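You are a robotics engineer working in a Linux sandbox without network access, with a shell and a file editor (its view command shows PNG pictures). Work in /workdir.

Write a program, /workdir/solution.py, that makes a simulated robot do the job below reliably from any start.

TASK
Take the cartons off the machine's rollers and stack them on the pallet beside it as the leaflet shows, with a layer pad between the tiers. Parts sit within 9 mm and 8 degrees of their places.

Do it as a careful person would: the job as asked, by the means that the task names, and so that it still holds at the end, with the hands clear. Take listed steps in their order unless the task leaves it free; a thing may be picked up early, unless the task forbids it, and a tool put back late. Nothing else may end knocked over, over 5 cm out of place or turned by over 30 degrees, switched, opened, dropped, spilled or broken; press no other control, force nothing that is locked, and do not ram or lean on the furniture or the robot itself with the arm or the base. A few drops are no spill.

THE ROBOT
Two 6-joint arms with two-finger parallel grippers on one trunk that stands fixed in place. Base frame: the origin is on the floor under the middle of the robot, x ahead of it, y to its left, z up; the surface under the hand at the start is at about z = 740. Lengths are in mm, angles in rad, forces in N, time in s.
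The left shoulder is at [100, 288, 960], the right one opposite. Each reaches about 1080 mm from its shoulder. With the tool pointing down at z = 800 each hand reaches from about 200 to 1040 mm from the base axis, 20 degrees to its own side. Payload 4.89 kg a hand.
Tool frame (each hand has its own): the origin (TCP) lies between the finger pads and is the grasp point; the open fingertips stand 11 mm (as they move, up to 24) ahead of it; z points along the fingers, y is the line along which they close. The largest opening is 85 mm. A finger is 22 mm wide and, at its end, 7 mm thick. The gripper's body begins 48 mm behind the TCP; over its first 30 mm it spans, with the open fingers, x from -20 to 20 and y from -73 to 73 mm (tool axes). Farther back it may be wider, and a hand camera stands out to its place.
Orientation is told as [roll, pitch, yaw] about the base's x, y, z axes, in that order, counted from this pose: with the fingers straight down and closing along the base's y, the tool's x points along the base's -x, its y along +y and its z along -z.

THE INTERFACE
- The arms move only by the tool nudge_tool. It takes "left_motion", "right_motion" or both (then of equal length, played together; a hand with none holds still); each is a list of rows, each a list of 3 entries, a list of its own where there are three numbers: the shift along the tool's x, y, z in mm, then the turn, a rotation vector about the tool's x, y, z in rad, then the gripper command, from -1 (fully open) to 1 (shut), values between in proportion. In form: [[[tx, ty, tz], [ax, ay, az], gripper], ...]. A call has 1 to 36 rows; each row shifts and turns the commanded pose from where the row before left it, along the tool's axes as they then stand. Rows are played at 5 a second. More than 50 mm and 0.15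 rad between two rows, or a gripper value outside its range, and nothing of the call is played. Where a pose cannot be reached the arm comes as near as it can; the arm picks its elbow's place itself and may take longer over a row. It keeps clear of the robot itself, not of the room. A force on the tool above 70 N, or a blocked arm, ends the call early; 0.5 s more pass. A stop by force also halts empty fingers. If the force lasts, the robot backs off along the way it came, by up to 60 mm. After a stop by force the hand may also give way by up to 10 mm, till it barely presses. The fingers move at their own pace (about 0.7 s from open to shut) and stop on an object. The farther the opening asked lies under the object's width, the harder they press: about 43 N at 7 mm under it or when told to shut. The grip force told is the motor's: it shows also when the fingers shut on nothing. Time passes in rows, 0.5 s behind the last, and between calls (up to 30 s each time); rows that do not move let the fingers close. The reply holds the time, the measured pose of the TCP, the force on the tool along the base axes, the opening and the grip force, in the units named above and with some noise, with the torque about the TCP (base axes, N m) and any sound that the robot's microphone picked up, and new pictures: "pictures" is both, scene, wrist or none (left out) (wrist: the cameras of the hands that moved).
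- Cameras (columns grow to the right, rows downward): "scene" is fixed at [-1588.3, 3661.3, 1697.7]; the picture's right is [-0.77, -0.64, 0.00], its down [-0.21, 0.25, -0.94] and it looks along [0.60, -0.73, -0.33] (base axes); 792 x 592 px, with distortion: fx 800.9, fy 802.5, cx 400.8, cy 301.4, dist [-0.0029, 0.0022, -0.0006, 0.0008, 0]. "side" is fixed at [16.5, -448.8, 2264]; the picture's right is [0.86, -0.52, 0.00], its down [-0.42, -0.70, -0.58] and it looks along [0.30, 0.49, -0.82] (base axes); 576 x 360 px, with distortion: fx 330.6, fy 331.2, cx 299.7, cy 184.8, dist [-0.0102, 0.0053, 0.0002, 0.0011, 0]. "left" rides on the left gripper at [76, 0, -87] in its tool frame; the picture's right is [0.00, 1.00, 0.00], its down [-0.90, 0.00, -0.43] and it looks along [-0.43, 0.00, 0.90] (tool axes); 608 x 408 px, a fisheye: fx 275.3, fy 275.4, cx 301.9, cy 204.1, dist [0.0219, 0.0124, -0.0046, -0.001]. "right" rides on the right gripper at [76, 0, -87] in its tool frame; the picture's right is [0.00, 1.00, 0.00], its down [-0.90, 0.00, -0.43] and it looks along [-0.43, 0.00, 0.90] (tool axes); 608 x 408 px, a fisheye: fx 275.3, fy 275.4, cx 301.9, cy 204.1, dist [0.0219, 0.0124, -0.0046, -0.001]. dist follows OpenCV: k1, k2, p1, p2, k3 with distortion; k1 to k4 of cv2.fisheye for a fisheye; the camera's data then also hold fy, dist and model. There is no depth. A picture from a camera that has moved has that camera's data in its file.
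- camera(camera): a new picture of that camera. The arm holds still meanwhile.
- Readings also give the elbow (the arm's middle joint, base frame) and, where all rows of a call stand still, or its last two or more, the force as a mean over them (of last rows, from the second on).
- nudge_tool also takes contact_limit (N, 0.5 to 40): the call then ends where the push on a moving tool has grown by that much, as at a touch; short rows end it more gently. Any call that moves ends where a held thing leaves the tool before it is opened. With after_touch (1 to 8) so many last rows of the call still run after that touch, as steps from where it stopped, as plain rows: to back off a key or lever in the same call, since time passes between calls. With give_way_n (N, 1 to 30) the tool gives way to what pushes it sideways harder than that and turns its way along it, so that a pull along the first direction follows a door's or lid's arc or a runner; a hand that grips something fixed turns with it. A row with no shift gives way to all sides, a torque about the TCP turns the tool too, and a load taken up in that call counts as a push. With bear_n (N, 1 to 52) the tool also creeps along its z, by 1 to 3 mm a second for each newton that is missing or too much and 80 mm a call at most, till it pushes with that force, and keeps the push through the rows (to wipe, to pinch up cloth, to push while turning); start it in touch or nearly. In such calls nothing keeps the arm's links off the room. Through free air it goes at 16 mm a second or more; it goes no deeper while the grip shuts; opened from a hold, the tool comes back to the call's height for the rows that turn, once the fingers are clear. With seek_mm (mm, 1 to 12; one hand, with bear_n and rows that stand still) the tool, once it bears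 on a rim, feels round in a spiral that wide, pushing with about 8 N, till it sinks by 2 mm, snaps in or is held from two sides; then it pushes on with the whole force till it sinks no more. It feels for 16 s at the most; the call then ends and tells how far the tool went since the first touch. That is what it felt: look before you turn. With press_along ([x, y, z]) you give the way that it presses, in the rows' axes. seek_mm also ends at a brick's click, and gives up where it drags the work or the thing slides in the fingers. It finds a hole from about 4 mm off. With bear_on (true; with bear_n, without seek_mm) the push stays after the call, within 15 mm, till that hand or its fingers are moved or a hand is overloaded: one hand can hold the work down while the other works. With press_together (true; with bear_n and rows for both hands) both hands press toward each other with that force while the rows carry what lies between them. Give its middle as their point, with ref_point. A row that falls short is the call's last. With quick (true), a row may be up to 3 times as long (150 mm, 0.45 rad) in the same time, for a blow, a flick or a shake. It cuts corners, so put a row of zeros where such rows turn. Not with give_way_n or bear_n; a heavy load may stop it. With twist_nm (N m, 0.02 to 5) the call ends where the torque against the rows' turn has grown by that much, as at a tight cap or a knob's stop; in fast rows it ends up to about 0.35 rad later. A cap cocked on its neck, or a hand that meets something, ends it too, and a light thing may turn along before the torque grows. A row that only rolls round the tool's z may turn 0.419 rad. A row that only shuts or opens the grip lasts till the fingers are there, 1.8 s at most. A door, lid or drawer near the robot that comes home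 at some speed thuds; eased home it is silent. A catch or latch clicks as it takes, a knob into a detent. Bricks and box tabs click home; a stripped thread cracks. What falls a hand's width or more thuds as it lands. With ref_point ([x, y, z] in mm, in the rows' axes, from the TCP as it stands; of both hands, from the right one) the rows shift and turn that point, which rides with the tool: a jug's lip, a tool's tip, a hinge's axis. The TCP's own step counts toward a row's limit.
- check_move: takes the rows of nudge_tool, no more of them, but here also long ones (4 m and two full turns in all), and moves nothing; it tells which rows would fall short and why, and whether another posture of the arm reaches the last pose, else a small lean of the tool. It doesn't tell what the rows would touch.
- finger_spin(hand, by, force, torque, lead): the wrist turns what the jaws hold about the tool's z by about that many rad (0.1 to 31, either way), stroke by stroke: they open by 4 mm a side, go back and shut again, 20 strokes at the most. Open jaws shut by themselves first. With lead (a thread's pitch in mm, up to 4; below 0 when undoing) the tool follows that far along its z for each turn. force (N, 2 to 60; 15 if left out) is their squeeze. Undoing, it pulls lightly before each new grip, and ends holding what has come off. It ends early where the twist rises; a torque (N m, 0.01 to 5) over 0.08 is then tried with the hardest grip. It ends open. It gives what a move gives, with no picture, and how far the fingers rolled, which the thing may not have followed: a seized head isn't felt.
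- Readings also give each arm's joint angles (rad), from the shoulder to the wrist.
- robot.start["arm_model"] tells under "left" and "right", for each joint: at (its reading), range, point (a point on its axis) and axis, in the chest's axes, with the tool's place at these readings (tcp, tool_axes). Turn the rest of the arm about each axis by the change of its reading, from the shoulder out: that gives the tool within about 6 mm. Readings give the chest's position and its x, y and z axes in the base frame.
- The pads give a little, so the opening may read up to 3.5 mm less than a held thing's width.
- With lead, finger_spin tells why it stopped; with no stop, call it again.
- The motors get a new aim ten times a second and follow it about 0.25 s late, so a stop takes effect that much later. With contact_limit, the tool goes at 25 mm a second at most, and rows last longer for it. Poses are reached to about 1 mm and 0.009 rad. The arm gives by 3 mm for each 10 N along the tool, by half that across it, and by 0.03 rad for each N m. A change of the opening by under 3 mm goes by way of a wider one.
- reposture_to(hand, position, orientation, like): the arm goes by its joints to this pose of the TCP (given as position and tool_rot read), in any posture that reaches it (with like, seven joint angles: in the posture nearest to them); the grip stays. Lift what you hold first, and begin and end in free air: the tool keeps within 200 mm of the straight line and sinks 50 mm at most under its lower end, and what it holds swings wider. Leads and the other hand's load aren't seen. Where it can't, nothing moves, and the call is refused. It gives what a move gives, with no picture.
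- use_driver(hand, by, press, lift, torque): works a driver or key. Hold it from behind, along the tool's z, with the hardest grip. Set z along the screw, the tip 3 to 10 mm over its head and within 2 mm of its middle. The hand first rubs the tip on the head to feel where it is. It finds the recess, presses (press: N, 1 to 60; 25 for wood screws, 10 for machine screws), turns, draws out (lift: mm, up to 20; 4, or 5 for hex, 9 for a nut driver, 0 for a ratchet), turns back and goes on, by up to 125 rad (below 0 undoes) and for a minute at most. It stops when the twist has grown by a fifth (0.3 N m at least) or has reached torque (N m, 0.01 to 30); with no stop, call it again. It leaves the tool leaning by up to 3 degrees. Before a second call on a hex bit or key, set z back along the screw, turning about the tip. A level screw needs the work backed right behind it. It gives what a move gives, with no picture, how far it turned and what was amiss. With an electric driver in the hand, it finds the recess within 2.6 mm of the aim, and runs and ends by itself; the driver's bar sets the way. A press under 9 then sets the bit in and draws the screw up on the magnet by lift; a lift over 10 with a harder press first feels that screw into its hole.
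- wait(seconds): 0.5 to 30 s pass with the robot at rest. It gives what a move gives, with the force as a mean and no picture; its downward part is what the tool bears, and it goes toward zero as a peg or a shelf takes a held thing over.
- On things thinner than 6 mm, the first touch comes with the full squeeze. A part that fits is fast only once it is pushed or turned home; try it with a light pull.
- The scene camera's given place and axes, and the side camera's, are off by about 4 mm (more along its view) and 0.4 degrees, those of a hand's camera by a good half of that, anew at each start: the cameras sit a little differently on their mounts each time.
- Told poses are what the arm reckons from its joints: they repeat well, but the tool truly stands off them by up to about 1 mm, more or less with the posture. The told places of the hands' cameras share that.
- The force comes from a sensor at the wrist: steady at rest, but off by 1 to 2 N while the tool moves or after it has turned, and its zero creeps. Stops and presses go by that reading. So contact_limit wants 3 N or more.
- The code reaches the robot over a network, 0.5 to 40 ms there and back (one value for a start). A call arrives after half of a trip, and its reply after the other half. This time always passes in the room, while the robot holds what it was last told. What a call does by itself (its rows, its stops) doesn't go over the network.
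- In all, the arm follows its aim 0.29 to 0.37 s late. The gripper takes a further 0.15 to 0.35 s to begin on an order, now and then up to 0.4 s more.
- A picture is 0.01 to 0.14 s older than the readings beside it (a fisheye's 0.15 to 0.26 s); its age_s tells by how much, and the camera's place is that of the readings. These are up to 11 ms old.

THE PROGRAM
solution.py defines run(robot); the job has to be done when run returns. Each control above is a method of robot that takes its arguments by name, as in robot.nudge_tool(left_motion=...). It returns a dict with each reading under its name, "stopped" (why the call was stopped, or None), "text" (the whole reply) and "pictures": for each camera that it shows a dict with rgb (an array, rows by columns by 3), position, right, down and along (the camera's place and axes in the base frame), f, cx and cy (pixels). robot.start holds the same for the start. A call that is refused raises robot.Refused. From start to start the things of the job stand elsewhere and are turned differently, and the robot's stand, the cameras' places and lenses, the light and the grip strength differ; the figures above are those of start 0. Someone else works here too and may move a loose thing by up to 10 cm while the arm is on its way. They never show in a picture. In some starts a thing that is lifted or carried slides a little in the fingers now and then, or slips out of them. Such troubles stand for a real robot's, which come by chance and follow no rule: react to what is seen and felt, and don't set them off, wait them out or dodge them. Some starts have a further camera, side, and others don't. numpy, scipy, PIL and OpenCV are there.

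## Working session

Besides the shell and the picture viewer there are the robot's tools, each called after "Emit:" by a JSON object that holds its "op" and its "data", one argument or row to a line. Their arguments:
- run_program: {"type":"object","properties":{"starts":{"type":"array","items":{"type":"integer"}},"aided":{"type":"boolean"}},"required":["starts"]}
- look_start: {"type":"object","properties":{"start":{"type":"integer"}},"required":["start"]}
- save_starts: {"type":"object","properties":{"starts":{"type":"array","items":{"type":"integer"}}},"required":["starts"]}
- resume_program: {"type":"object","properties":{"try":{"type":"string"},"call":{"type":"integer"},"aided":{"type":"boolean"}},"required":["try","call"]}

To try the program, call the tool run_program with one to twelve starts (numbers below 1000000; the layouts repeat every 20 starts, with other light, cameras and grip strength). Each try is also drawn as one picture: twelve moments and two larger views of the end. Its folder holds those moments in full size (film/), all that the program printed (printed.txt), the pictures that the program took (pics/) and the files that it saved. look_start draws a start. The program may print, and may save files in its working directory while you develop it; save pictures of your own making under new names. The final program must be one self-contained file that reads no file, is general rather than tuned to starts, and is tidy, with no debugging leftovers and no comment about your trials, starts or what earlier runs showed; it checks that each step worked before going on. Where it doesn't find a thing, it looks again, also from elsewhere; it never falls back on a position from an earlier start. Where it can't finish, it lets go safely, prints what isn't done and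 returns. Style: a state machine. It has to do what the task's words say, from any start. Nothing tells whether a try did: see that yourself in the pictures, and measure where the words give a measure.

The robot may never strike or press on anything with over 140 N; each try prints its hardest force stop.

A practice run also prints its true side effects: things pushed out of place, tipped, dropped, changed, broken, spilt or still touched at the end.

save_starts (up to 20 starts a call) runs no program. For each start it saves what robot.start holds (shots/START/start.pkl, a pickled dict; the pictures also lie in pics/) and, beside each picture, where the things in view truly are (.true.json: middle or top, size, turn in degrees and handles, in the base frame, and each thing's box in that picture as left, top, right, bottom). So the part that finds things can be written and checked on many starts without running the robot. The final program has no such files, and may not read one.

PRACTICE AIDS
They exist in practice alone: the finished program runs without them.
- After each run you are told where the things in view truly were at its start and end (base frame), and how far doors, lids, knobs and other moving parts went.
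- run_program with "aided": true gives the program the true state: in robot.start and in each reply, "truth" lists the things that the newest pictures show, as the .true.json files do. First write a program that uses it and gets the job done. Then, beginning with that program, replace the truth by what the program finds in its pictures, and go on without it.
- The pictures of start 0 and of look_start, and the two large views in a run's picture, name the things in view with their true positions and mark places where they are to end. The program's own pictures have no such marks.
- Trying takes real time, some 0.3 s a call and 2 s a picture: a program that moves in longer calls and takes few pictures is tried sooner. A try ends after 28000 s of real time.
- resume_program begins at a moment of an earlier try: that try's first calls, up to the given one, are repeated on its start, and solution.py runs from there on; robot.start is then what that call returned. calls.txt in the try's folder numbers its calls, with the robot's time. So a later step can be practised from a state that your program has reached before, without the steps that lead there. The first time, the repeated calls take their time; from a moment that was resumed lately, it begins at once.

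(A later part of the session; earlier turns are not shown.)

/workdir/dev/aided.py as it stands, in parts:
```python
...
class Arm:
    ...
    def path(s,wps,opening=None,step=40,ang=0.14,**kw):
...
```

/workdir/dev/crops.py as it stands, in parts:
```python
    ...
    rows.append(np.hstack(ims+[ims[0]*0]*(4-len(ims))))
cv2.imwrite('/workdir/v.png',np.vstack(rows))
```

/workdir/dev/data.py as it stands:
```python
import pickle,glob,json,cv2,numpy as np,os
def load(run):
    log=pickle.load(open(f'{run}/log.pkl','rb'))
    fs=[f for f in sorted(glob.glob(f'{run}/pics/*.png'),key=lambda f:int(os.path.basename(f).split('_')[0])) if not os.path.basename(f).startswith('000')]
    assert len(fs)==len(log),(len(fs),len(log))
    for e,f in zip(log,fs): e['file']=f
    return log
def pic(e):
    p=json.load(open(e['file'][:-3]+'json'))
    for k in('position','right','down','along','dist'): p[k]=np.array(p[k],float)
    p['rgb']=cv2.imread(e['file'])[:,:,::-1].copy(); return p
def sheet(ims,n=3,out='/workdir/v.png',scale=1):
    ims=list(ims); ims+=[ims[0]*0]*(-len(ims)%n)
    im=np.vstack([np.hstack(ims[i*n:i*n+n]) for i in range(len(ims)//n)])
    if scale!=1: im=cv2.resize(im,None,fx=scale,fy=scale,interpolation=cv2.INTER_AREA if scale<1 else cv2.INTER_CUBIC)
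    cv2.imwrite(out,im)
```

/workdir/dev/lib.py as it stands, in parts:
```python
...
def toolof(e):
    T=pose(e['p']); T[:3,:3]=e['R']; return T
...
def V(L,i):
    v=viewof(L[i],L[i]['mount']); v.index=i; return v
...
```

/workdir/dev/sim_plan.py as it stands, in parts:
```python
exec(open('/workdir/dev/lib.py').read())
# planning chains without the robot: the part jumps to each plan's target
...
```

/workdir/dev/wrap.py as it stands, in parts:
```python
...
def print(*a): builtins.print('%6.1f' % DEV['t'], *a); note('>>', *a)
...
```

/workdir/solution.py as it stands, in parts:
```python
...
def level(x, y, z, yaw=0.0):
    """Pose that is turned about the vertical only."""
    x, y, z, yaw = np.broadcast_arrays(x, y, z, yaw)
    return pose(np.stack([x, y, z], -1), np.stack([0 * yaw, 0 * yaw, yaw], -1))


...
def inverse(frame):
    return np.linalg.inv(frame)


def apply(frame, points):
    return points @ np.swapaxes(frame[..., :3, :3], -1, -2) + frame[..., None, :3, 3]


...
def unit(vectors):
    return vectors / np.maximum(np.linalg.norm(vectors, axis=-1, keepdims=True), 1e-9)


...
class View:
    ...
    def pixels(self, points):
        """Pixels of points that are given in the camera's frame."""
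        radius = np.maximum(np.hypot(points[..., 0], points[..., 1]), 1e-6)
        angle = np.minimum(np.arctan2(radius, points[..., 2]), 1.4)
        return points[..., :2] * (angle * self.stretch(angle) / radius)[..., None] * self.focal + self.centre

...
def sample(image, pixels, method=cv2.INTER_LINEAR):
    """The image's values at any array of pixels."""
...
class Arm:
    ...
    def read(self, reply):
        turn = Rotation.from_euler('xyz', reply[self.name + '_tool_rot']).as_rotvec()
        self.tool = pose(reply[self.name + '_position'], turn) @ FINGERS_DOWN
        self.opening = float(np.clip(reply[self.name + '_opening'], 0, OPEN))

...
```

Emit:
{"op": "run_program", "data": {
  "starts": [300,301,302,303,304,305,306,307,308,309]
}}

```text
start 300: the program ran to its end; ended at 626 s after 424 calls; force stops 0; side effects: none; picture: runs/025_start300/film.png
truly, at the start (base frame, mm): small brown carton middle [547.0, 182.0, 816.0], turned 0.0 degrees; small brown carton middle [783.0, 182.0, 816.0], turned 1.0 degrees; small brown carton middle [665.0, 434.0, 816.0], turned 1.0 degrees; small brown carton middle [547.0, 350.0, 816.0], turned 1.0 degrees; layer pad middle [546.0, -279.0, 751.0], turned 159.0 degrees; small brown carton middle [783.0, 434.0, 816.0], turned 1.0 degrees; small brown carton middle [665.0, 350.0, 816.0], turned 1.0 degrees; small brown carton middle [546.0, 274.0, 816.0], turned 2.0 degrees; small brown carton middle [665.0, 266.0, 816.0], turned 0.0 degrees; layer pad middle [787.0, -290.0, 751.0], turned -90.0 degrees; small white carton middle [547.0, 434.0, 812.0], turned 1.0 degrees; small white carton middle [665.0, 182.0, 812.0], turned 1.0 degrees; small white carton middle [783.0, 350.0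, 812.0], turned 0.0 degrees; small white carton middle [783.0, 266.0, 812.0], turned -1.0 degrees; small pallet middle [685.0, -32.0, 759.0], turned -90.0 degrees
truly, at the end (base frame, mm): small brown carton middle [742.0, -59.0, 802.0], turned -90.0 degrees; small brown carton middle [659.0, -89.0, 802.0], turned 0.0 degrees; small brown carton middle [742.0, -5.0, 853.0], turned -90.0 degrees; small brown carton middle [628.0, -60.0, 853.0], turned -90.0 degrees; layer pad middle [684.0, -31.0, 888.0], turned -180.0 degrees; small brown carton middle [659.0, 25.0, 853.0], turned 0.0 degrees; small brown carton middle [713.0, -90.0, 853.0], turned 0.0 degrees; small brown carton middle [628.0, -6.0, 802.0], turned -90.0 degrees; small brown carton middle [714.0, 25.0, 802.0], turned 0.0 degrees; layer pad middle [685.0, -31.0, 837.0], turned -90.0 degrees; small white carton middle [712.0, 26.0, 900.0], turned 0.0 degrees; small white carton middle [742.0, -59.0, 900.0], turned -90.0 degrees; small white carton middle [628.0, -6.0, 900.0], turned -90.0 degrees; small white carton middle [659.0, -89.0, 900.0], turned 0.0 degrees
The brown carton has slid in the fingers.
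The fingers did not close on the pad.
The brown carton has slid in the fingers.
The brown carton has slid in the fingers.
The stack is built.

start 301: the program ran to its end; ended at 573 s after 383 calls; force stops 0; side effects: none; picture: runs/025_start301/film.png
truly, at the start (base frame, mm): small brown carton middle [447.0, 182.0, 816.0], turned 0.0 degrees; small brown carton middle [683.0, 182.0, 816.0], turned 1.0 degrees; small brown carton middle [565.0, 434.0, 816.0], turned 1.0 degrees; small brown carton middle [447.0, 350.0, 816.0], turned 1.0 degrees; layer pad middle [481.0, -286.0, 751.0], turned 82.0 degrees; small brown carton middle [683.0, 434.0, 816.0], turned 1.0 degrees; small brown carton middle [565.0, 350.0, 816.0], turned 1.0 degrees; small brown carton middle [447.0, 266.0, 816.0], turned 1.0 degrees; small brown carton middle [565.0, 266.0, 816.0], turned 0.0 degrees; layer pad middle [680.0, -305.0, 751.0], turned -90.0 degrees; small white carton middle [447.0, 434.0, 812.0], turned 1.0 degrees; small white carton middle [565.0, 182.0, 812.0], turned 1.0 degrees; small white carton middle [683.0, 350.0, 812.0], turned 0.0 degrees; small white carton middle [683.0, 266.0, 812.0], turned -1.0 degrees; small pallet middle [585.0, -32.0, 759.0], turned -90.0 degrees; leaflet middle [897.0, -317.0, 873.0], turned -87.0 degrees
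truly, at the end (base frame, mm): small brown carton middle [642.0, -59.0, 802.0], turned -90.0 degrees; small brown carton middle [558.0, -89.0, 802.0], turned 0.0 degrees; small brown carton middle [642.0, -5.0, 853.0], turned -90.0 degrees; small brown carton middle [528.0, -59.0, 853.0], turned -90.0 degrees; layer pad middle [586.0, -32.0, 837.0], turned 90.0 degrees; small brown carton middle [557.0, 25.0, 853.0], turned 0.0 degrees; small brown carton middle [613.0, -89.0, 853.0], turned 0.0 degrees; small brown carton middle [528.0, -5.0, 802.0], turned -90.0 degrees; small brown carton middle [612.0, 26.0, 802.0], turned 0.0 degrees; layer pad middle [585.0, -32.0, 888.0], turned -90.0 degrees; small white carton middle [612.0, 25.0, 900.0], turned 0.0 degrees; small white carton middle [642.0, -59.0, 900.0], turned -90.0 degrees; small white carton middle [528.0, -5.0, 900.0], turned -90.0 degrees; small white carton middle [557.0, -88.0, 900.0], turned 0.0 degrees
The stack is built.

start 302: the program ran to its end; ended at 633 s after 429 calls; force stops 0; side effects: none; picture: runs/025_start302/film.png
truly, at the start (base frame, mm): small brown carton middle [547.0, 182.0, 816.0], turned 0.0 degrees; small brown carton middle [783.0, 182.0, 816.0], turned 1.0 degrees; small brown carton middle [665.0, 434.0, 816.0], turned 1.0 degrees; small brown carton middle [547.0, 350.0, 816.0], turned 1.0 degrees; layer pad middle [554.0, -265.0, 751.0], turned 89.0 degrees; small brown carton middle [783.0, 434.0, 816.0], turned 1.0 degrees; small brown carton middle [665.0, 350.0, 816.0], turned 1.0 degrees; small brown carton middle [547.0, 266.0, 816.0], turned 1.0 degrees; small brown carton middle [665.0, 266.0, 816.0], turned 0.0 degrees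; layer pad middle [760.0, -340.0, 751.0], turned -86.0 degrees; small white carton middle [547.0, 434.0, 812.0], turned 1.0 degrees; small white carton middle [665.0, 182.0, 812.0], turned 1.0 degrees; small white carton middle [783.0, 350.0, 812.0], turned 0.0 degrees; small white carton middle [783.0, 266.0, 812.0], turned -1.0 degrees; small pallet middle [685.0, -32.0, 759.0], turned -90.0 degrees
truly, at the end (base frame, mm): small brown carton middle [742.0, -59.0, 802.0], turned -90.0 degrees; small brown carton middle [658.0, -89.0, 802.0], turned 1.0 degrees; small brown carton middle [741.0, -5.0, 853.0], turned -90.0 degrees; small brown carton middle [627.0, -60.0, 853.0], turned -90.0 degrees; layer pad middle [684.0, -32.0, 837.0], turned 90.0 degrees; small brown carton middle [658.0, 25.0, 853.0], turned 0.0 degrees; small brown carton middle [712.0, -89.0, 853.0], turned 0.0 degrees; small brown carton middle [628.0, -5.0, 802.0], turned -90.0 degrees; small brown carton middle [713.0, 25.0, 802.0], turned 0.0 degrees; layer pad middle [683.0, -32.0, 888.0], turned -90.0 degrees; small white carton middle [712.0, 25.0, 900.0], turned 0.0 degrees; small white carton middle [741.0, -59.0, 900.0], turned -90.0 degrees; small white carton middle [628.0, -5.0, 900.0], turned -90.0 degrees; small white carton middle [658.0, -89.0, 900.0], turned 0.0 degrees
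The brown carton has slid in the fingers.
The brown carton has slid in the fingers.
The brown carton has slid in the fingers.
The fingers did not close on the pad.
The white carton touched 4 mm early.
The stack is built.

start 303: the program ran to its end; ended at 650 s after 432 calls; force stops 0; side effects: none; picture: runs/025_start303/film.png
truly, at the start (base frame, mm): small brown carton middle [447.0, 82.0, 816.0], turned 0.0 degrees; small brown carton middle [683.0, 82.0, 816.0], turned 1.0 degrees; small brown carton middle [565.0, 334.0, 816.0], turned 1.0 degrees; small brown carton middle [447.0, 250.0, 816.0], turned 1.0 degrees; layer pad middle [467.0, -441.0, 751.0], turned 64.0 degrees; small brown carton middle [683.0, 334.0, 816.0], turned 1.0 degrees; small brown carton middle [565.0, 250.0, 816.0], turned 1.0 degrees; small brown carton middle [447.0, 166.0, 816.0], turned 1.0 degrees; small brown carton middle [565.0, 166.0, 816.0], turned 0.0 degrees; layer pad middle [690.0, -389.0, 751.0], turned -91.0 degrees; small white carton middle [447.0, 334.0, 812.0], turned 1.0 degrees; small white carton middle [565.0, 82.0, 812.0], turned 1.0 degrees; small white carton middle [683.0, 250.0, 812.0], turned 0.0 degrees; small white carton middle [683.0, 166.0, 812.0], turned -1.0 degrees; small pallet middle [585.0, -132.0, 759.0], turned -90.0 degrees
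truly, at the end (base frame, mm): small brown carton middle [642.0, -159.0, 802.0], turned -90.0 degrees; small brown carton middle [558.0, -190.0, 802.0], turned 0.0 degrees; small brown carton middle [642.0, -105.0, 853.0], turned -90.0 degrees; small brown carton middle [528.0, -159.0, 853.0], turned -90.0 degrees; layer pad middle [587.0, -133.0, 888.0], turned 90.0 degrees; small brown carton middle [559.0, -75.0, 853.0], turned 0.0 degrees; small brown carton middle [611.0, -190.0, 853.0], turned 0.0 degrees; small brown carton middle [529.0, -104.0, 802.0], turned -90.0 degrees; small brown carton middle [612.0, -75.0, 802.0], turned 0.0 degrees; layer pad middle [586.0, -132.0, 837.0], turned -91.0 degrees; small white carton middle [612.0, -76.0, 900.0], turned 0.0 degrees; small white carton middle [642.0, -159.0, 900.0], turned -90.0 degrees; small white carton middle [529.0, -104.0, 900.0], turned -90.0 degrees; small white carton middle [557.0, -189.0, 900.0], turned 0.0 degrees
The brown carton has slid in the fingers.
The brown carton touched 7 mm early.
The brown carton slipped out of the fingers.
The white carton has slid in the fingers.
The stack is built.

start 304: the program ran to its end; ended at 584 s after 383 calls; force stops 0; side effects: none; picture: runs/025_start304/film.png
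truly, at the start (base frame, mm): small brown carton middle [597.0, 82.0, 816.0], turned 0.0 degrees; small brown carton middle [833.0, 82.0, 816.0], turned 1.0 degrees; small brown carton middle [715.0, 334.0, 816.0], turned 1.0 degrees; small brown carton middle [597.0, 250.0, 816.0], turned 1.0 degrees; layer pad middle [650.0, -427.0, 751.0], turned -92.0 degrees; small brown carton middle [833.0, 334.0, 816.0], turned 1.0 degrees; small brown carton middle [715.0, 250.0, 816.0], turned 1.0 degrees; small brown carton middle [597.0, 166.0, 816.0], turned 1.0 degrees; small brown carton middle [715.0, 166.0, 816.0], turned 0.0 degrees; layer pad middle [868.0, -377.0, 751.0], turned 90.0 degrees; small white carton middle [597.0, 334.0, 812.0], turned 1.0 degrees; small white carton middle [715.0, 82.0, 812.0], turned 1.0 degrees; small white carton middle [833.0, 250.0, 812.0], turned 0.0 degrees; small white carton middle [833.0, 166.0, 812.0], turned -1.0 degrees; small pallet middle [735.0, -132.0, 759.0], turned -90.0 degrees
truly, at the end (base frame, mm): small brown carton middle [791.0, -159.0, 802.0], turned -90.0 degrees; small brown carton middle [708.0, -189.0, 802.0], turned 0.0 degrees; small brown carton middle [791.0, -104.0, 853.0], turned -90.0 degrees; small brown carton middle [678.0, -160.0, 853.0], turned -90.0 degrees; layer pad middle [734.0, -132.0, 888.0], turned -90.0 degrees; small brown carton middle [707.0, -76.0, 853.0], turned 0.0 degrees; small brown carton middle [763.0, -190.0, 853.0], turned 0.0 degrees; small brown carton middle [678.0, -106.0, 802.0], turned -90.0 degrees; small brown carton middle [762.0, -75.0, 802.0], turned 0.0 degrees; layer pad middle [734.0, -132.0, 837.0], turned 90.0 degrees; small white carton middle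 [762.0, -75.0, 900.0], turned 0.0 degrees; small white carton middle [791.0, -158.0, 900.0], turned -90.0 degrees; small white carton middle [677.0, -106.0, 900.0], turned -90.0 degrees; small white carton middle [709.0, -190.0, 900.0], turned 0.0 degrees
The stack is built.

start 305: the program ran to its end; ended at 621 s after 411 calls; force stops 0; side effects: none; picture: runs/025_start305/film.png
truly, at the start (base frame, mm): small brown carton middle [497.0, 82.0, 816.0], turned 0.0 degrees; small brown carton middle [733.0, 82.0, 816.0], turned 1.0 degrees; small brown carton middle [615.0, 334.0, 816.0], turned 1.0 degrees; small brown carton middle [497.0, 250.0, 816.0], turned 1.0 degrees; layer pad middle [530.0, -368.0, 751.0], turned 9.0 degrees; small brown carton middle [733.0, 334.0, 816.0], turned 1.0 degrees; small brown carton middle [615.0, 250.0, 816.0], turned 1.0 degrees; small brown carton middle [497.0, 166.0, 816.0], turned 1.0 degrees; small brown carton middle [615.0, 166.0, 816.0], turned 0.0 degrees; layer pad middle [741.0, -355.0, 751.0], turned 85.0 degrees; small white carton middle [497.0, 334.0, 812.0], turned 1.0 degrees; small white carton middle [615.0, 82.0, 812.0], turned 1.0 degrees; small white carton middle [733.0, 250.0, 812.0], turned 0.0 degrees; small white carton middle [733.0, 166.0, 812.0], turned -1.0 degrees; small pallet middle [635.0, -132.0, 759.0], turned -90.0 degrees
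truly, at the end (base frame, mm): small brown carton middle [693.0, -160.0, 802.0], turned -90.0 degrees; small brown carton middle [608.0, -189.0, 802.0], turned 0.0 degrees; small brown carton middle [693.0, -105.0, 853.0], turned -90.0 degrees; small brown carton middle [578.0, -159.0, 853.0], turned -90.0 degrees; layer pad middle [636.0, -133.0, 837.0], turned 0.0 degrees; small brown carton middle [608.0, -75.0, 853.0], turned 0.0 degrees; small brown carton middle [661.0, -189.0, 853.0], turned 0.0 degrees; small brown carton middle [578.0, -105.0, 802.0], turned -90.0 degrees; small brown carton middle [662.0, -75.0, 802.0], turned 0.0 degrees; layer pad middle [636.0, -133.0, 888.0], turned 90.0 degrees; small white carton middle [661.0, -74.0, 900.0], turned 0.0 degrees; small white carton middle [692.0, -159.0, 900.0], turned -90.0 degrees; small white carton middle [578.0, -104.0, 900.0], turned -90.0 degrees; small white carton middle [608.0, -189.0, 900.0], turned 0.0 degrees
The brown carton has slid in the fingers.
The brown carton has slid in the fingers.
The brown carton has slid in the fingers.
The brown carton touched 6 mm early.
The white carton touched 7 mm early.
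The stack is built.

start 306: the program ran to its end; ended at 632 s after 416 calls; force stops 0; side effects: none; picture: runs/025_start306/film.png
truly, at the start (base frame, mm): small brown carton middle [447.0, 132.0, 816.0], turned 0.0 degrees; small brown carton middle [683.0, 132.0, 816.0], turned 1.0 degrees; small brown carton middle [565.0, 384.0, 816.0], turned 1.0 degrees; small brown carton middle [447.0, 300.0, 816.0], turned 1.0 degrees; layer pad middle [460.0, -401.0, 751.0], turned -90.0 degrees; small brown carton middle [683.0, 384.0, 816.0], turned 1.0 degrees; small brown carton middle [565.0, 300.0, 816.0], turned 1.0 degrees; small brown carton middle [447.0, 216.0, 816.0], turned 1.0 degrees; small brown carton middle [565.0, 216.0, 816.0], turned 0.0 degrees; layer pad middle [668.0, -387.0, 751.0], turned -79.0 degrees; small white carton middle [447.0, 384.0, 812.0], turned 1.0 degrees; small white carton middle [565.0, 132.0, 812.0], turned 1.0 degrees; small white carton middle [683.0, 300.0, 812.0], turned 0.0 degrees; small white carton middle [683.0, 216.0, 812.0], turned -1.0 degrees; small pallet middle [585.0, -82.0, 759.0], turned -90.0 degrees
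truly, at the end (base frame, mm): small brown carton middle [642.0, -110.0, 802.0], turned -90.0 degrees; small brown carton middle [558.0, -139.0, 802.0], turned 0.0 degrees; small brown carton middle [642.0, -56.0, 853.0], turned -90.0 degrees; small brown carton middle [528.0, -109.0, 853.0], turned -90.0 degrees; layer pad middle [585.0, -81.0, 837.0], turned -90.0 degrees; small brown carton middle [560.0, -25.0, 853.0], turned 0.0 degrees; small brown carton middle [612.0, -139.0, 853.0], turned 0.0 degrees; small brown carton middle [529.0, -55.0, 802.0], turned -90.0 degrees; small brown carton middle [613.0, -25.0, 802.0], turned 0.0 degrees; layer pad middle [585.0, -81.0, 888.0], turned -90.0 degrees; small white carton middle [612.0, -25.0, 900.0], turned 0.0 degrees; small white carton middle [642.0, -109.0, 900.0], turned -90.0 degrees; small white carton middle [529.0, -55.0, 900.0], turned -90.0 degrees; small white carton middle [557.0, -139.0, 900.0], turned 0.0 degrees
The brown carton has slid in the fingers.
The fingers did not close on the pad.
The stack is built.

start 307: the program ran to its end; ended at 671 s after 447 calls; force stops 0; side effects: none; picture: runs/025_start307/film.png
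truly, at the start (base frame, mm): small brown carton middle [497.0, 82.0, 816.0], turned 0.0 degrees; small brown carton middle [733.0, 82.0, 816.0], turned 1.0 degrees; small brown carton middle [615.0, 334.0, 816.0], turned 1.0 degrees; small brown carton middle [497.0, 250.0, 816.0], turned 1.0 degrees; layer pad middle [536.0, -337.0, 751.0], turned -95.0 degrees; small brown carton middle [733.0, 334.0, 816.0], turned 1.0 degrees; small brown carton middle [615.0, 250.0, 816.0], turned 1.0 degrees; small brown carton middle [497.0, 166.0, 816.0], turned 1.0 degrees; small brown carton middle [615.0, 166.0, 816.0], turned 0.0 degrees; layer pad middle [764.0, -425.0, 751.0], turned -71.0 degrees; small white carton middle [497.0, 334.0, 812.0], turned 1.0 degrees; small white carton middle [615.0, 82.0, 812.0], turned 1.0 degrees; small white carton middle [733.0, 250.0, 812.0], turned 0.0 degrees; small white carton middle [733.0, 166.0, 812.0], turned -1.0 degrees; small pallet middle [635.0, -132.0, 759.0], turned -90.0 degrees
truly, at the end (base frame, mm): small brown carton middle [693.0, -159.0, 802.0], turned -90.0 degrees; small brown carton middle [608.0, -189.0, 802.0], turned 0.0 degrees; small brown carton middle [692.0, -106.0, 853.0], turned -90.0 degrees; small brown carton middle [578.0, -159.0, 853.0], turned -90.0 degrees; layer pad middle [634.0, -133.0, 837.0], turned -90.0 degrees; small brown carton middle [608.0, -75.0, 853.0], turned 0.0 degrees; small brown carton middle [662.0, -190.0, 853.0], turned 0.0 degrees; small brown carton middle [578.0, -105.0, 802.0], turned -90.0 degrees; small brown carton middle [661.0, -75.0, 802.0], turned 0.0 degrees; layer pad middle [635.0, -133.0, 888.0], turned -90.0 degrees; small white carton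 middle [660.0, -75.0, 900.0], turned 0.0 degrees; small white carton middle [692.0, -159.0, 900.0], turned -90.0 degrees; small white carton middle [578.0, -105.0, 900.0], turned -90.0 degrees; small white carton middle [607.0, -189.0, 900.0], turned 0.0 degrees
The brown carton has slid in the fingers.
The brown carton has slid in the fingers.
The brown carton has slid in the fingers.
The pad slipped out of the fingers.
The stack is built.

start 308: the program ran to its end; ended at 655 s after 438 calls; force stops 0; side effects: none; picture: runs/025_start308/film.png
truly, at the start (base frame, mm): small brown carton middle [547.0, 132.0, 816.0], turned 0.0 degrees; small brown carton middle [783.0, 132.0, 816.0], turned 1.0 degrees; small brown carton middle [665.0, 384.0, 816.0], turned 1.0 degrees; small brown carton middle [547.0, 300.0, 816.0], turned 1.0 degrees; layer pad middle [561.0, -424.0, 751.0], turned -10.0 degrees; small brown carton middle [783.0, 384.0, 816.0], turned 1.0 degrees; small brown carton middle [665.0, 300.0, 816.0], turned 1.0 degrees; small brown carton middle [547.0, 216.0, 816.0], turned 1.0 degrees; small brown carton middle [665.0, 216.0, 816.0], turned 0.0 degrees; layer pad middle [821.0, -319.0, 751.0], turned -87.0 degrees; small white carton middle [547.0, 384.0, 812.0], turned 1.0 degrees; small white carton middle [665.0, 132.0, 812.0], turned 1.0 degrees; small white carton middle [783.0, 300.0, 812.0], turned 0.0 degrees; small white carton middle [783.0, 216.0, 812.0], turned -1.0 degrees; small pallet middle [685.0, -82.0, 759.0], turned -90.0 degrees
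truly, at the end (base frame, mm): small brown carton middle [742.0, -109.0, 802.0], turned -90.0 degrees; small brown carton middle [659.0, -139.0, 802.0], turned 0.0 degrees; small brown carton middle [742.0, -54.0, 853.0], turned -90.0 degrees; small brown carton middle [629.0, -110.0, 853.0], turned -90.0 degrees; layer pad middle [686.0, -83.0, 888.0], turned 0.0 degrees; small brown carton middle [657.0, -25.0, 853.0], turned 0.0 degrees; small brown carton middle [713.0, -139.0, 853.0], turned 0.0 degrees; small brown carton middle [628.0, -56.0, 802.0], turned -90.0 degrees; small brown carton middle [712.0, -25.0, 802.0], turned 0.0 degrees; layer pad middle [685.0, -82.0, 837.0], turned -90.0 degrees; small white carton middle [711.0, -24.0, 900.0], turned 0.0 degrees; small white carton middle [741.0, -108.0, 900.0], turned -90.0 degrees; small white carton middle [627.0, -55.0, 900.0], turned -90.0 degrees; small white carton middle [658.0, -138.0, 900.0], turned 0.0 degrees
The brown carton has slid in the fingers.
The brown carton touched 5 mm early.
The brown carton has slid in the fingers.
The fingers touched something on the way to the brown carton.
The brown carton has slid in the fingers.
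The brown carton touched 4 mm early.
The white carton has slid in the fingers.
The stack is built.

start 309: the program ran to its end; ended at 580 s after 387 calls; force stops 0; side effects: none; picture: runs/025_start309/film.png
truly, at the start (base frame, mm): small brown carton middle [547.0, 82.0, 816.0], turned 0.0 degrees; small brown carton middle [783.0, 82.0, 816.0], turned 1.0 degrees; small brown carton middle [665.0, 334.0, 816.0], turned 1.0 degrees; small brown carton middle [545.0, 264.0, 816.0], turned 2.0 degrees; layer pad middle [569.0, -408.0, 751.0], turned -91.0 degrees; small brown carton middle [783.0, 334.0, 816.0], turned 1.0 degrees; small brown carton middle [665.0, 250.0, 816.0], turned 1.0 degrees; small brown carton middle [546.0, 162.0, 816.0], turned -1.0 degrees; small brown carton middle [665.0, 166.0, 816.0], turned 0.0 degrees; layer pad middle [783.0, -384.0, 751.0], turned 83.0 degrees; small white carton middle [547.0, 334.0, 812.0], turned 1.0 degrees; small white carton middle [665.0, 82.0, 812.0], turned 1.0 degrees; small white carton middle [783.0, 250.0, 812.0], turned 0.0 degrees; small white carton middle [783.0, 166.0, 812.0], turned -1.0 degrees; small pallet middle [685.0, -132.0, 759.0], turned -90.0 degrees; leaflet middle [1022.0, -340.0, 873.0], turned -91.0 degrees
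truly, at the end (base frame, mm): small brown carton middle [742.0, -159.0, 802.0], turned -90.0 degrees; small brown carton middle [659.0, -190.0, 802.0], turned 0.0 degrees; small brown carton middle [741.0, -106.0, 853.0], turned -90.0 degrees; small brown carton middle [627.0, -161.0, 853.0], turned -90.0 degrees; layer pad middle [684.0, -133.0, 837.0], turned -90.0 degrees; small brown carton middle [656.0, -75.0, 853.0], turned 0.0 degrees; small brown carton middle [712.0, -189.0, 853.0], turned 0.0 degrees; small brown carton middle [627.0, -106.0, 802.0], turned -90.0 degrees; small brown carton middle [712.0, -76.0, 802.0], turned 0.0 degrees; layer pad middle [685.0, -133.0, 888.0], turned 90.0 degrees; small white carton middle [712.0, -75.0, 900.0], turned 0.0 degrees; small white carton middle [740.0, -159.0, 900.0], turned -90.0 degrees; small white carton middle [627.0, -105.0, 900.0], turned -90.0 degrees; small white carton middle [658.0, -190.0, 900.0], turned 0.0 degrees
The white carton has slid in the fingers.
The stack is built.
```

```bash
cd /workdir && ls runs/025_start300 && cat > dev/measure.py <<'EOF'
import sys, numpy as np
PIN=[(57,-27,90),(-27,-57,0),(-57,27,90),(27,57,0)]
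SLOTS=[('B',x,y,802,a) for x,y,a in PIN]+[('B',-x,y,853,a) for x,y,a in PIN]+[('W',x,y,900,a) for x,y,a in PIN]+[('P',0,0,837,0),('P',0,0,888,0)]
for line in sys.stdin:
    if not line.strip(): continue
    head,rest=line.split(':'); name,px,py=head.split(); parts=[p.split() for p in rest.split(';')]
    used=set(); worst=turn=0
    for k,x,y,z,a in parts:
        p=np.array([float(x)-float(px),float(y)-float(py),float(z)])
        d,i=min((np.linalg.norm(p-s[1:4]),i) for i,s in enumerate(SLOTS) if s[0]==k); used.add(i)
        per=90 if k=='P' else 180
        worst=max(worst,d); turn=max(turn,abs((float(a)-SLOTS[i][4]+per/2)%per-per/2))
    print(name,'places filled',len(used),'of 14; worst %.1f mm, %.0f deg'%(worst,turn))
EOF
python3 dev/measure.py <<'EOF'
300 685 -32: B 742 -59 802 -90;B 659 -89 802 0;B 742 -5 853 -90;B 628 -60 853 -90;P 684 -31 888 -180;B 659 25 853 0;B 713 -90 853 0;B 628 -6 802 -90;B 714 25 802 0;P 685 -31 837 -90;W 712 26 900 0;W 742 -59 900 -90;W 628 -6 900 -90;W 659 -89 900 0
301 585 -32: B 642 -59 802 -90;B 558 -89 802 0;B 642 -5 853 -90;B 528 -59 853 -90;P 586 -32 837 90;B 557 25 853 0;B 613 -89 853 0;B 528 -5 802 -90;B 612 26 802 0;P 585 -32 888 -90;W 612 25 900 0;W 642 -59 900 -90;W 528 -5 900 -90;W 557 -88 900 0
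302 685 -32: B 742 -59 802 -90;B 658 -89 802 1;B 741 -5 853 -90;B 627 -60 853 -90;P 684 -32 837 90;B 658 25 853 0;B 712 -89 853 0;B 628 -5 802 -90;B 713 25 802 0;P 683 -32 888 -90;W 712 25 900 0;W 741 -59 900 -90;W 628 -5 900 -90;W 658 -89 900 0
303 585 -132: B 642 -159 802 -90;B 558 -190 802 0;B 642 -105 853 -90;B 528 -159 853 -90;P 587 -133 888 90;B 559 -75 853 0;B 611 -190 853 0;B 529 -104 802 -90;B 612 -75 802 0;P 586 -132 837 -91;W 612 -76 900 0;W 642 -159 900 -90;W 529 -104 900 -90;W 557 -189 900 0
304 735 -132: B 791 -159 802 -90;B 708 -189 802 0;B 791 -104 853 -90;B 678 -160 853 -90;P 734 -132 888 -90;B 707 -76 853 0;B 763 -190 853 0;B 678 -106 802 -90;B 762 -75 802 0;P 734 -132 837 90;W 762 -75 900 0;W 791 -158 900 -90;W 677 -106 900 -90;W 709 -190 900 0
305 635 -132: B 693 -160 802 -90;B 608 -189 802 0;B 693 -105 853 -90;B 578 -159 853 -90;P 636 -133 837 0;B 608 -75 853 0;B 661 -189 853 0;B 578 -105 802 -90;B 662 -75 802 0;P 636 -133 888 90;W 661 -74 900 0;W 692 -159 900 -90;W 578 -104 900 -90;W 608 -189 900 0
306 585 -82: B 642 -110 802 -90;B 558 -139 802 0;B 642 -56 853 -90;B 528 -109 853 -90;P 585 -81 837 -90;B 560 -25 853 0;B 612 -139 853 0;B 529 -55 802 -90;B 613 -25 802 0;P 585 -81 888 -90;W 612 -25 900 0;W 642 -109 900 -90;W 529 -55 900 -90;W 557 -139 900 0
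307 635 -132: B 693 -159 802 -90;B 608 -189 802 0;B 692 -106 853 -90;B 578 -159 853 -90;P 634 -133 837 -90;B 608 -75 853 0;B 662 -190 853 0;B 578 -105 802 -90;B 661 -75 802 0;P 635 -133 888 -90;W 660 -75 900 0;W 692 -159 900 -90;W 578 -105 900 -90;W 607 -189 900 0
308 685 -82: B 742 -109 802 -90;B 659 -139 802 0;B 742 -54 853 -90;B 629 -110 853 -90;P 686 -83 888 0;B 657 -25 853 0;B 713 -139 853 0;B 628 -56 802 -90;B 712 -25 802 0;P 685 -82 837 -90;W 711 -24 900 0;W 741 -108 900 -90;W 627 -55 900 -90;W 658 -138 900 0
309 685 -132: B 742 -159 802 -90;B 659 -190 802 0;B 741 -106 853 -90;B 627 -161 853 -90;P 684 -133 837 -90;B 656 -75 853 0;B 712 -189 853 0;B 627 -106 802 -90;B 712 -76 802 0;P 685 -133 888 90;W 712 -75 900 0;W 740 -159 900 -90;W 627 -105 900 -90;W 658 -190 900 0
EOF
```

```text
calls.txt
film
film.png
pics
printed.txt
solution.py
300 places filled 14 of 14; worst 2.0 mm, 0 deg
301 places filled 14 of 14; worst 1.4 mm, 0 deg
302 places filled 14 of 14; worst 2.0 mm, 1 deg
303 places filled 14 of 14; worst 2.2 mm, 1 deg
304 places filled 14 of 14; worst 1.4 mm, 0 deg
305 places filled 14 of 14; worst 1.4 mm, 0 deg
306 places filled 14 of 14; worst 2.0 mm, 0 deg
307 places filled 14 of 14; worst 2.0 mm, 0 deg
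308 places filled 14 of 14; worst 1.4 mm, 0 deg
309 places filled 14 of 14; worst 2.2 mm, 0 deg
```

View /workdir/runs/025_start303/film.png

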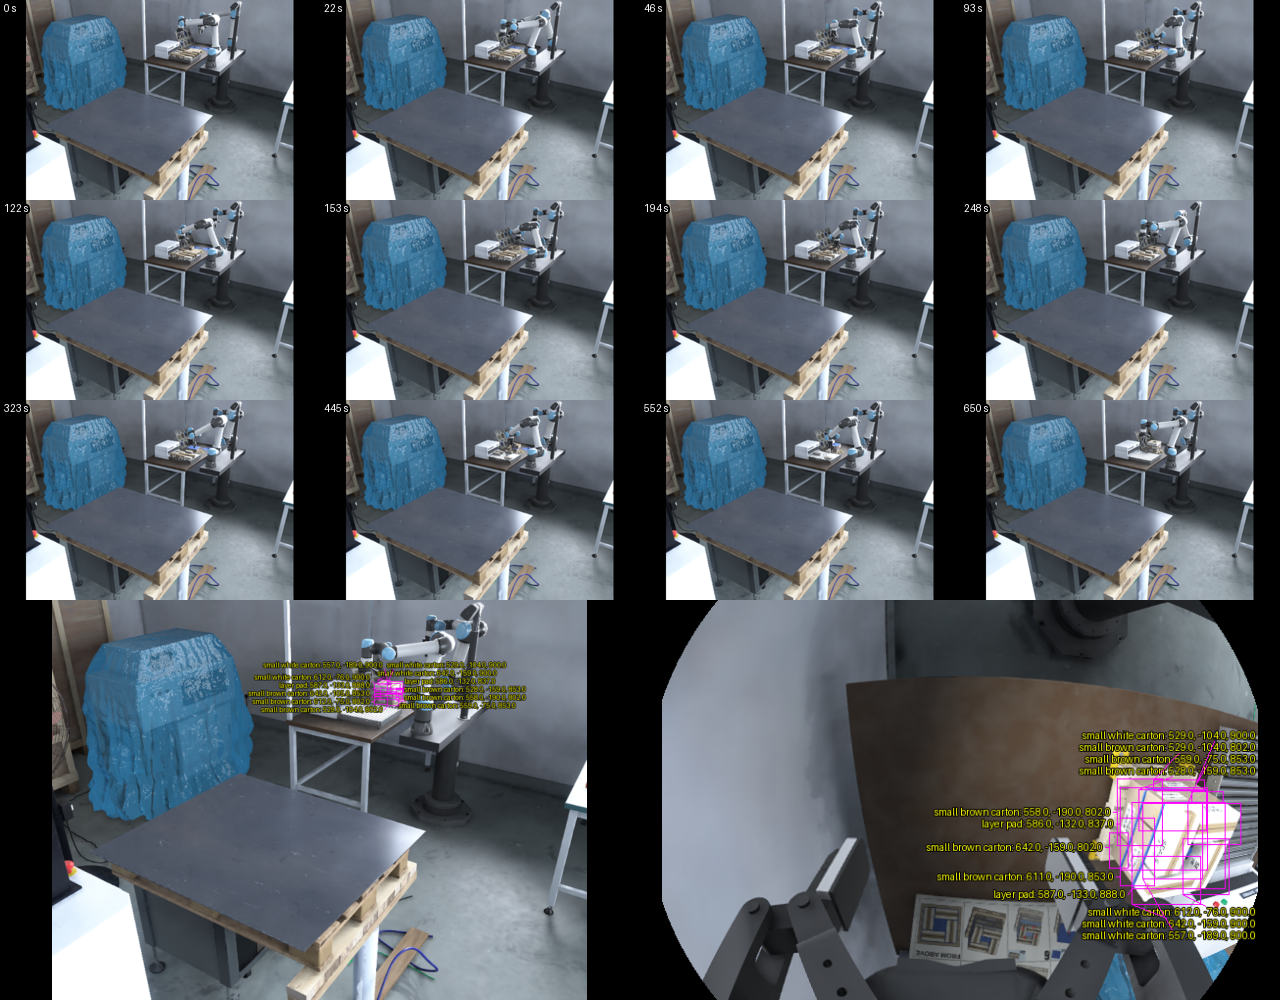

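```bash
cd /workdir && cp solution.py dev/solution_025.py && cat > /tmp/leaf.py <<'EOF'
exec(open('/workdir/dev/lib.py').read())
import os,json
# straighten the leaflet out of whichever logged hand picture sees it best, one per layout
best={}
for run in sorted(glob.glob('runs/02[123]_start*')):
    if not os.path.exists(run+'/log.pkl'): continue
    L=load(run); lay=int(run.split('start')[1])%20
    lf=[t for e in L for t in (e['truth'] or []) if t['name']=='leaflet']
    if not lf: continue
    t=lf[0]; c=np.array(t['centre'],float)
    for i,e in enumerate(L):
        T=toolof(e); eye=apply(T,np.array([[76,0,-87.]]))[0]; d=c-eye; along=T[:3,:3]@(-0.43,0,0.9)
        s=unit(d)@along
        if e['held'] is None and d[0]>150 and s>best.get(lay,(0,))[0]: best[lay]=(s,run,i,t)
tiles=[]
for lay,(s,run,i,t) in sorted(best.items()):
    v=V(load(run),i); F=level(*t['centre'],np.radians(t['yaw']+90))
    u,w=np.meshgrid(np.linspace(220,-220,330),np.linspace(165,-165,240))
    P=np.stack([w*np.sin(0.5)-15,u,w*np.cos(0.5)],-1)
    px=v.pixels(apply(inverse(v.frame)@F,P.reshape(-1,3))).reshape(240,330,2)
    im=sample(v.rgb,px)[:,:,::-1]; im=np.clip(im*230/max(np.percentile(im,97),1),0,255).astype(np.uint8).copy()
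    cv2.putText(im,str(lay),(4,18),0,0.6,(0,0,255),2); tiles.append(im)
print(sorted(best))
while len(tiles)%4: tiles.append(0*tiles[0])
cv2.imwrite('/workdir/v.png',np.vstack([np.hstack(tiles[k:k+4]) for k in range(0,len(tiles),4)]))
EOF
OMP_NUM_THREADS=1 python3 /tmp/leaf.py
```

```text
[0, 1, 2, 3, 4, 5, 6, 7, 8, 9, 10, 11, 12, 14, 15, 16, 17, 18, 19]
```

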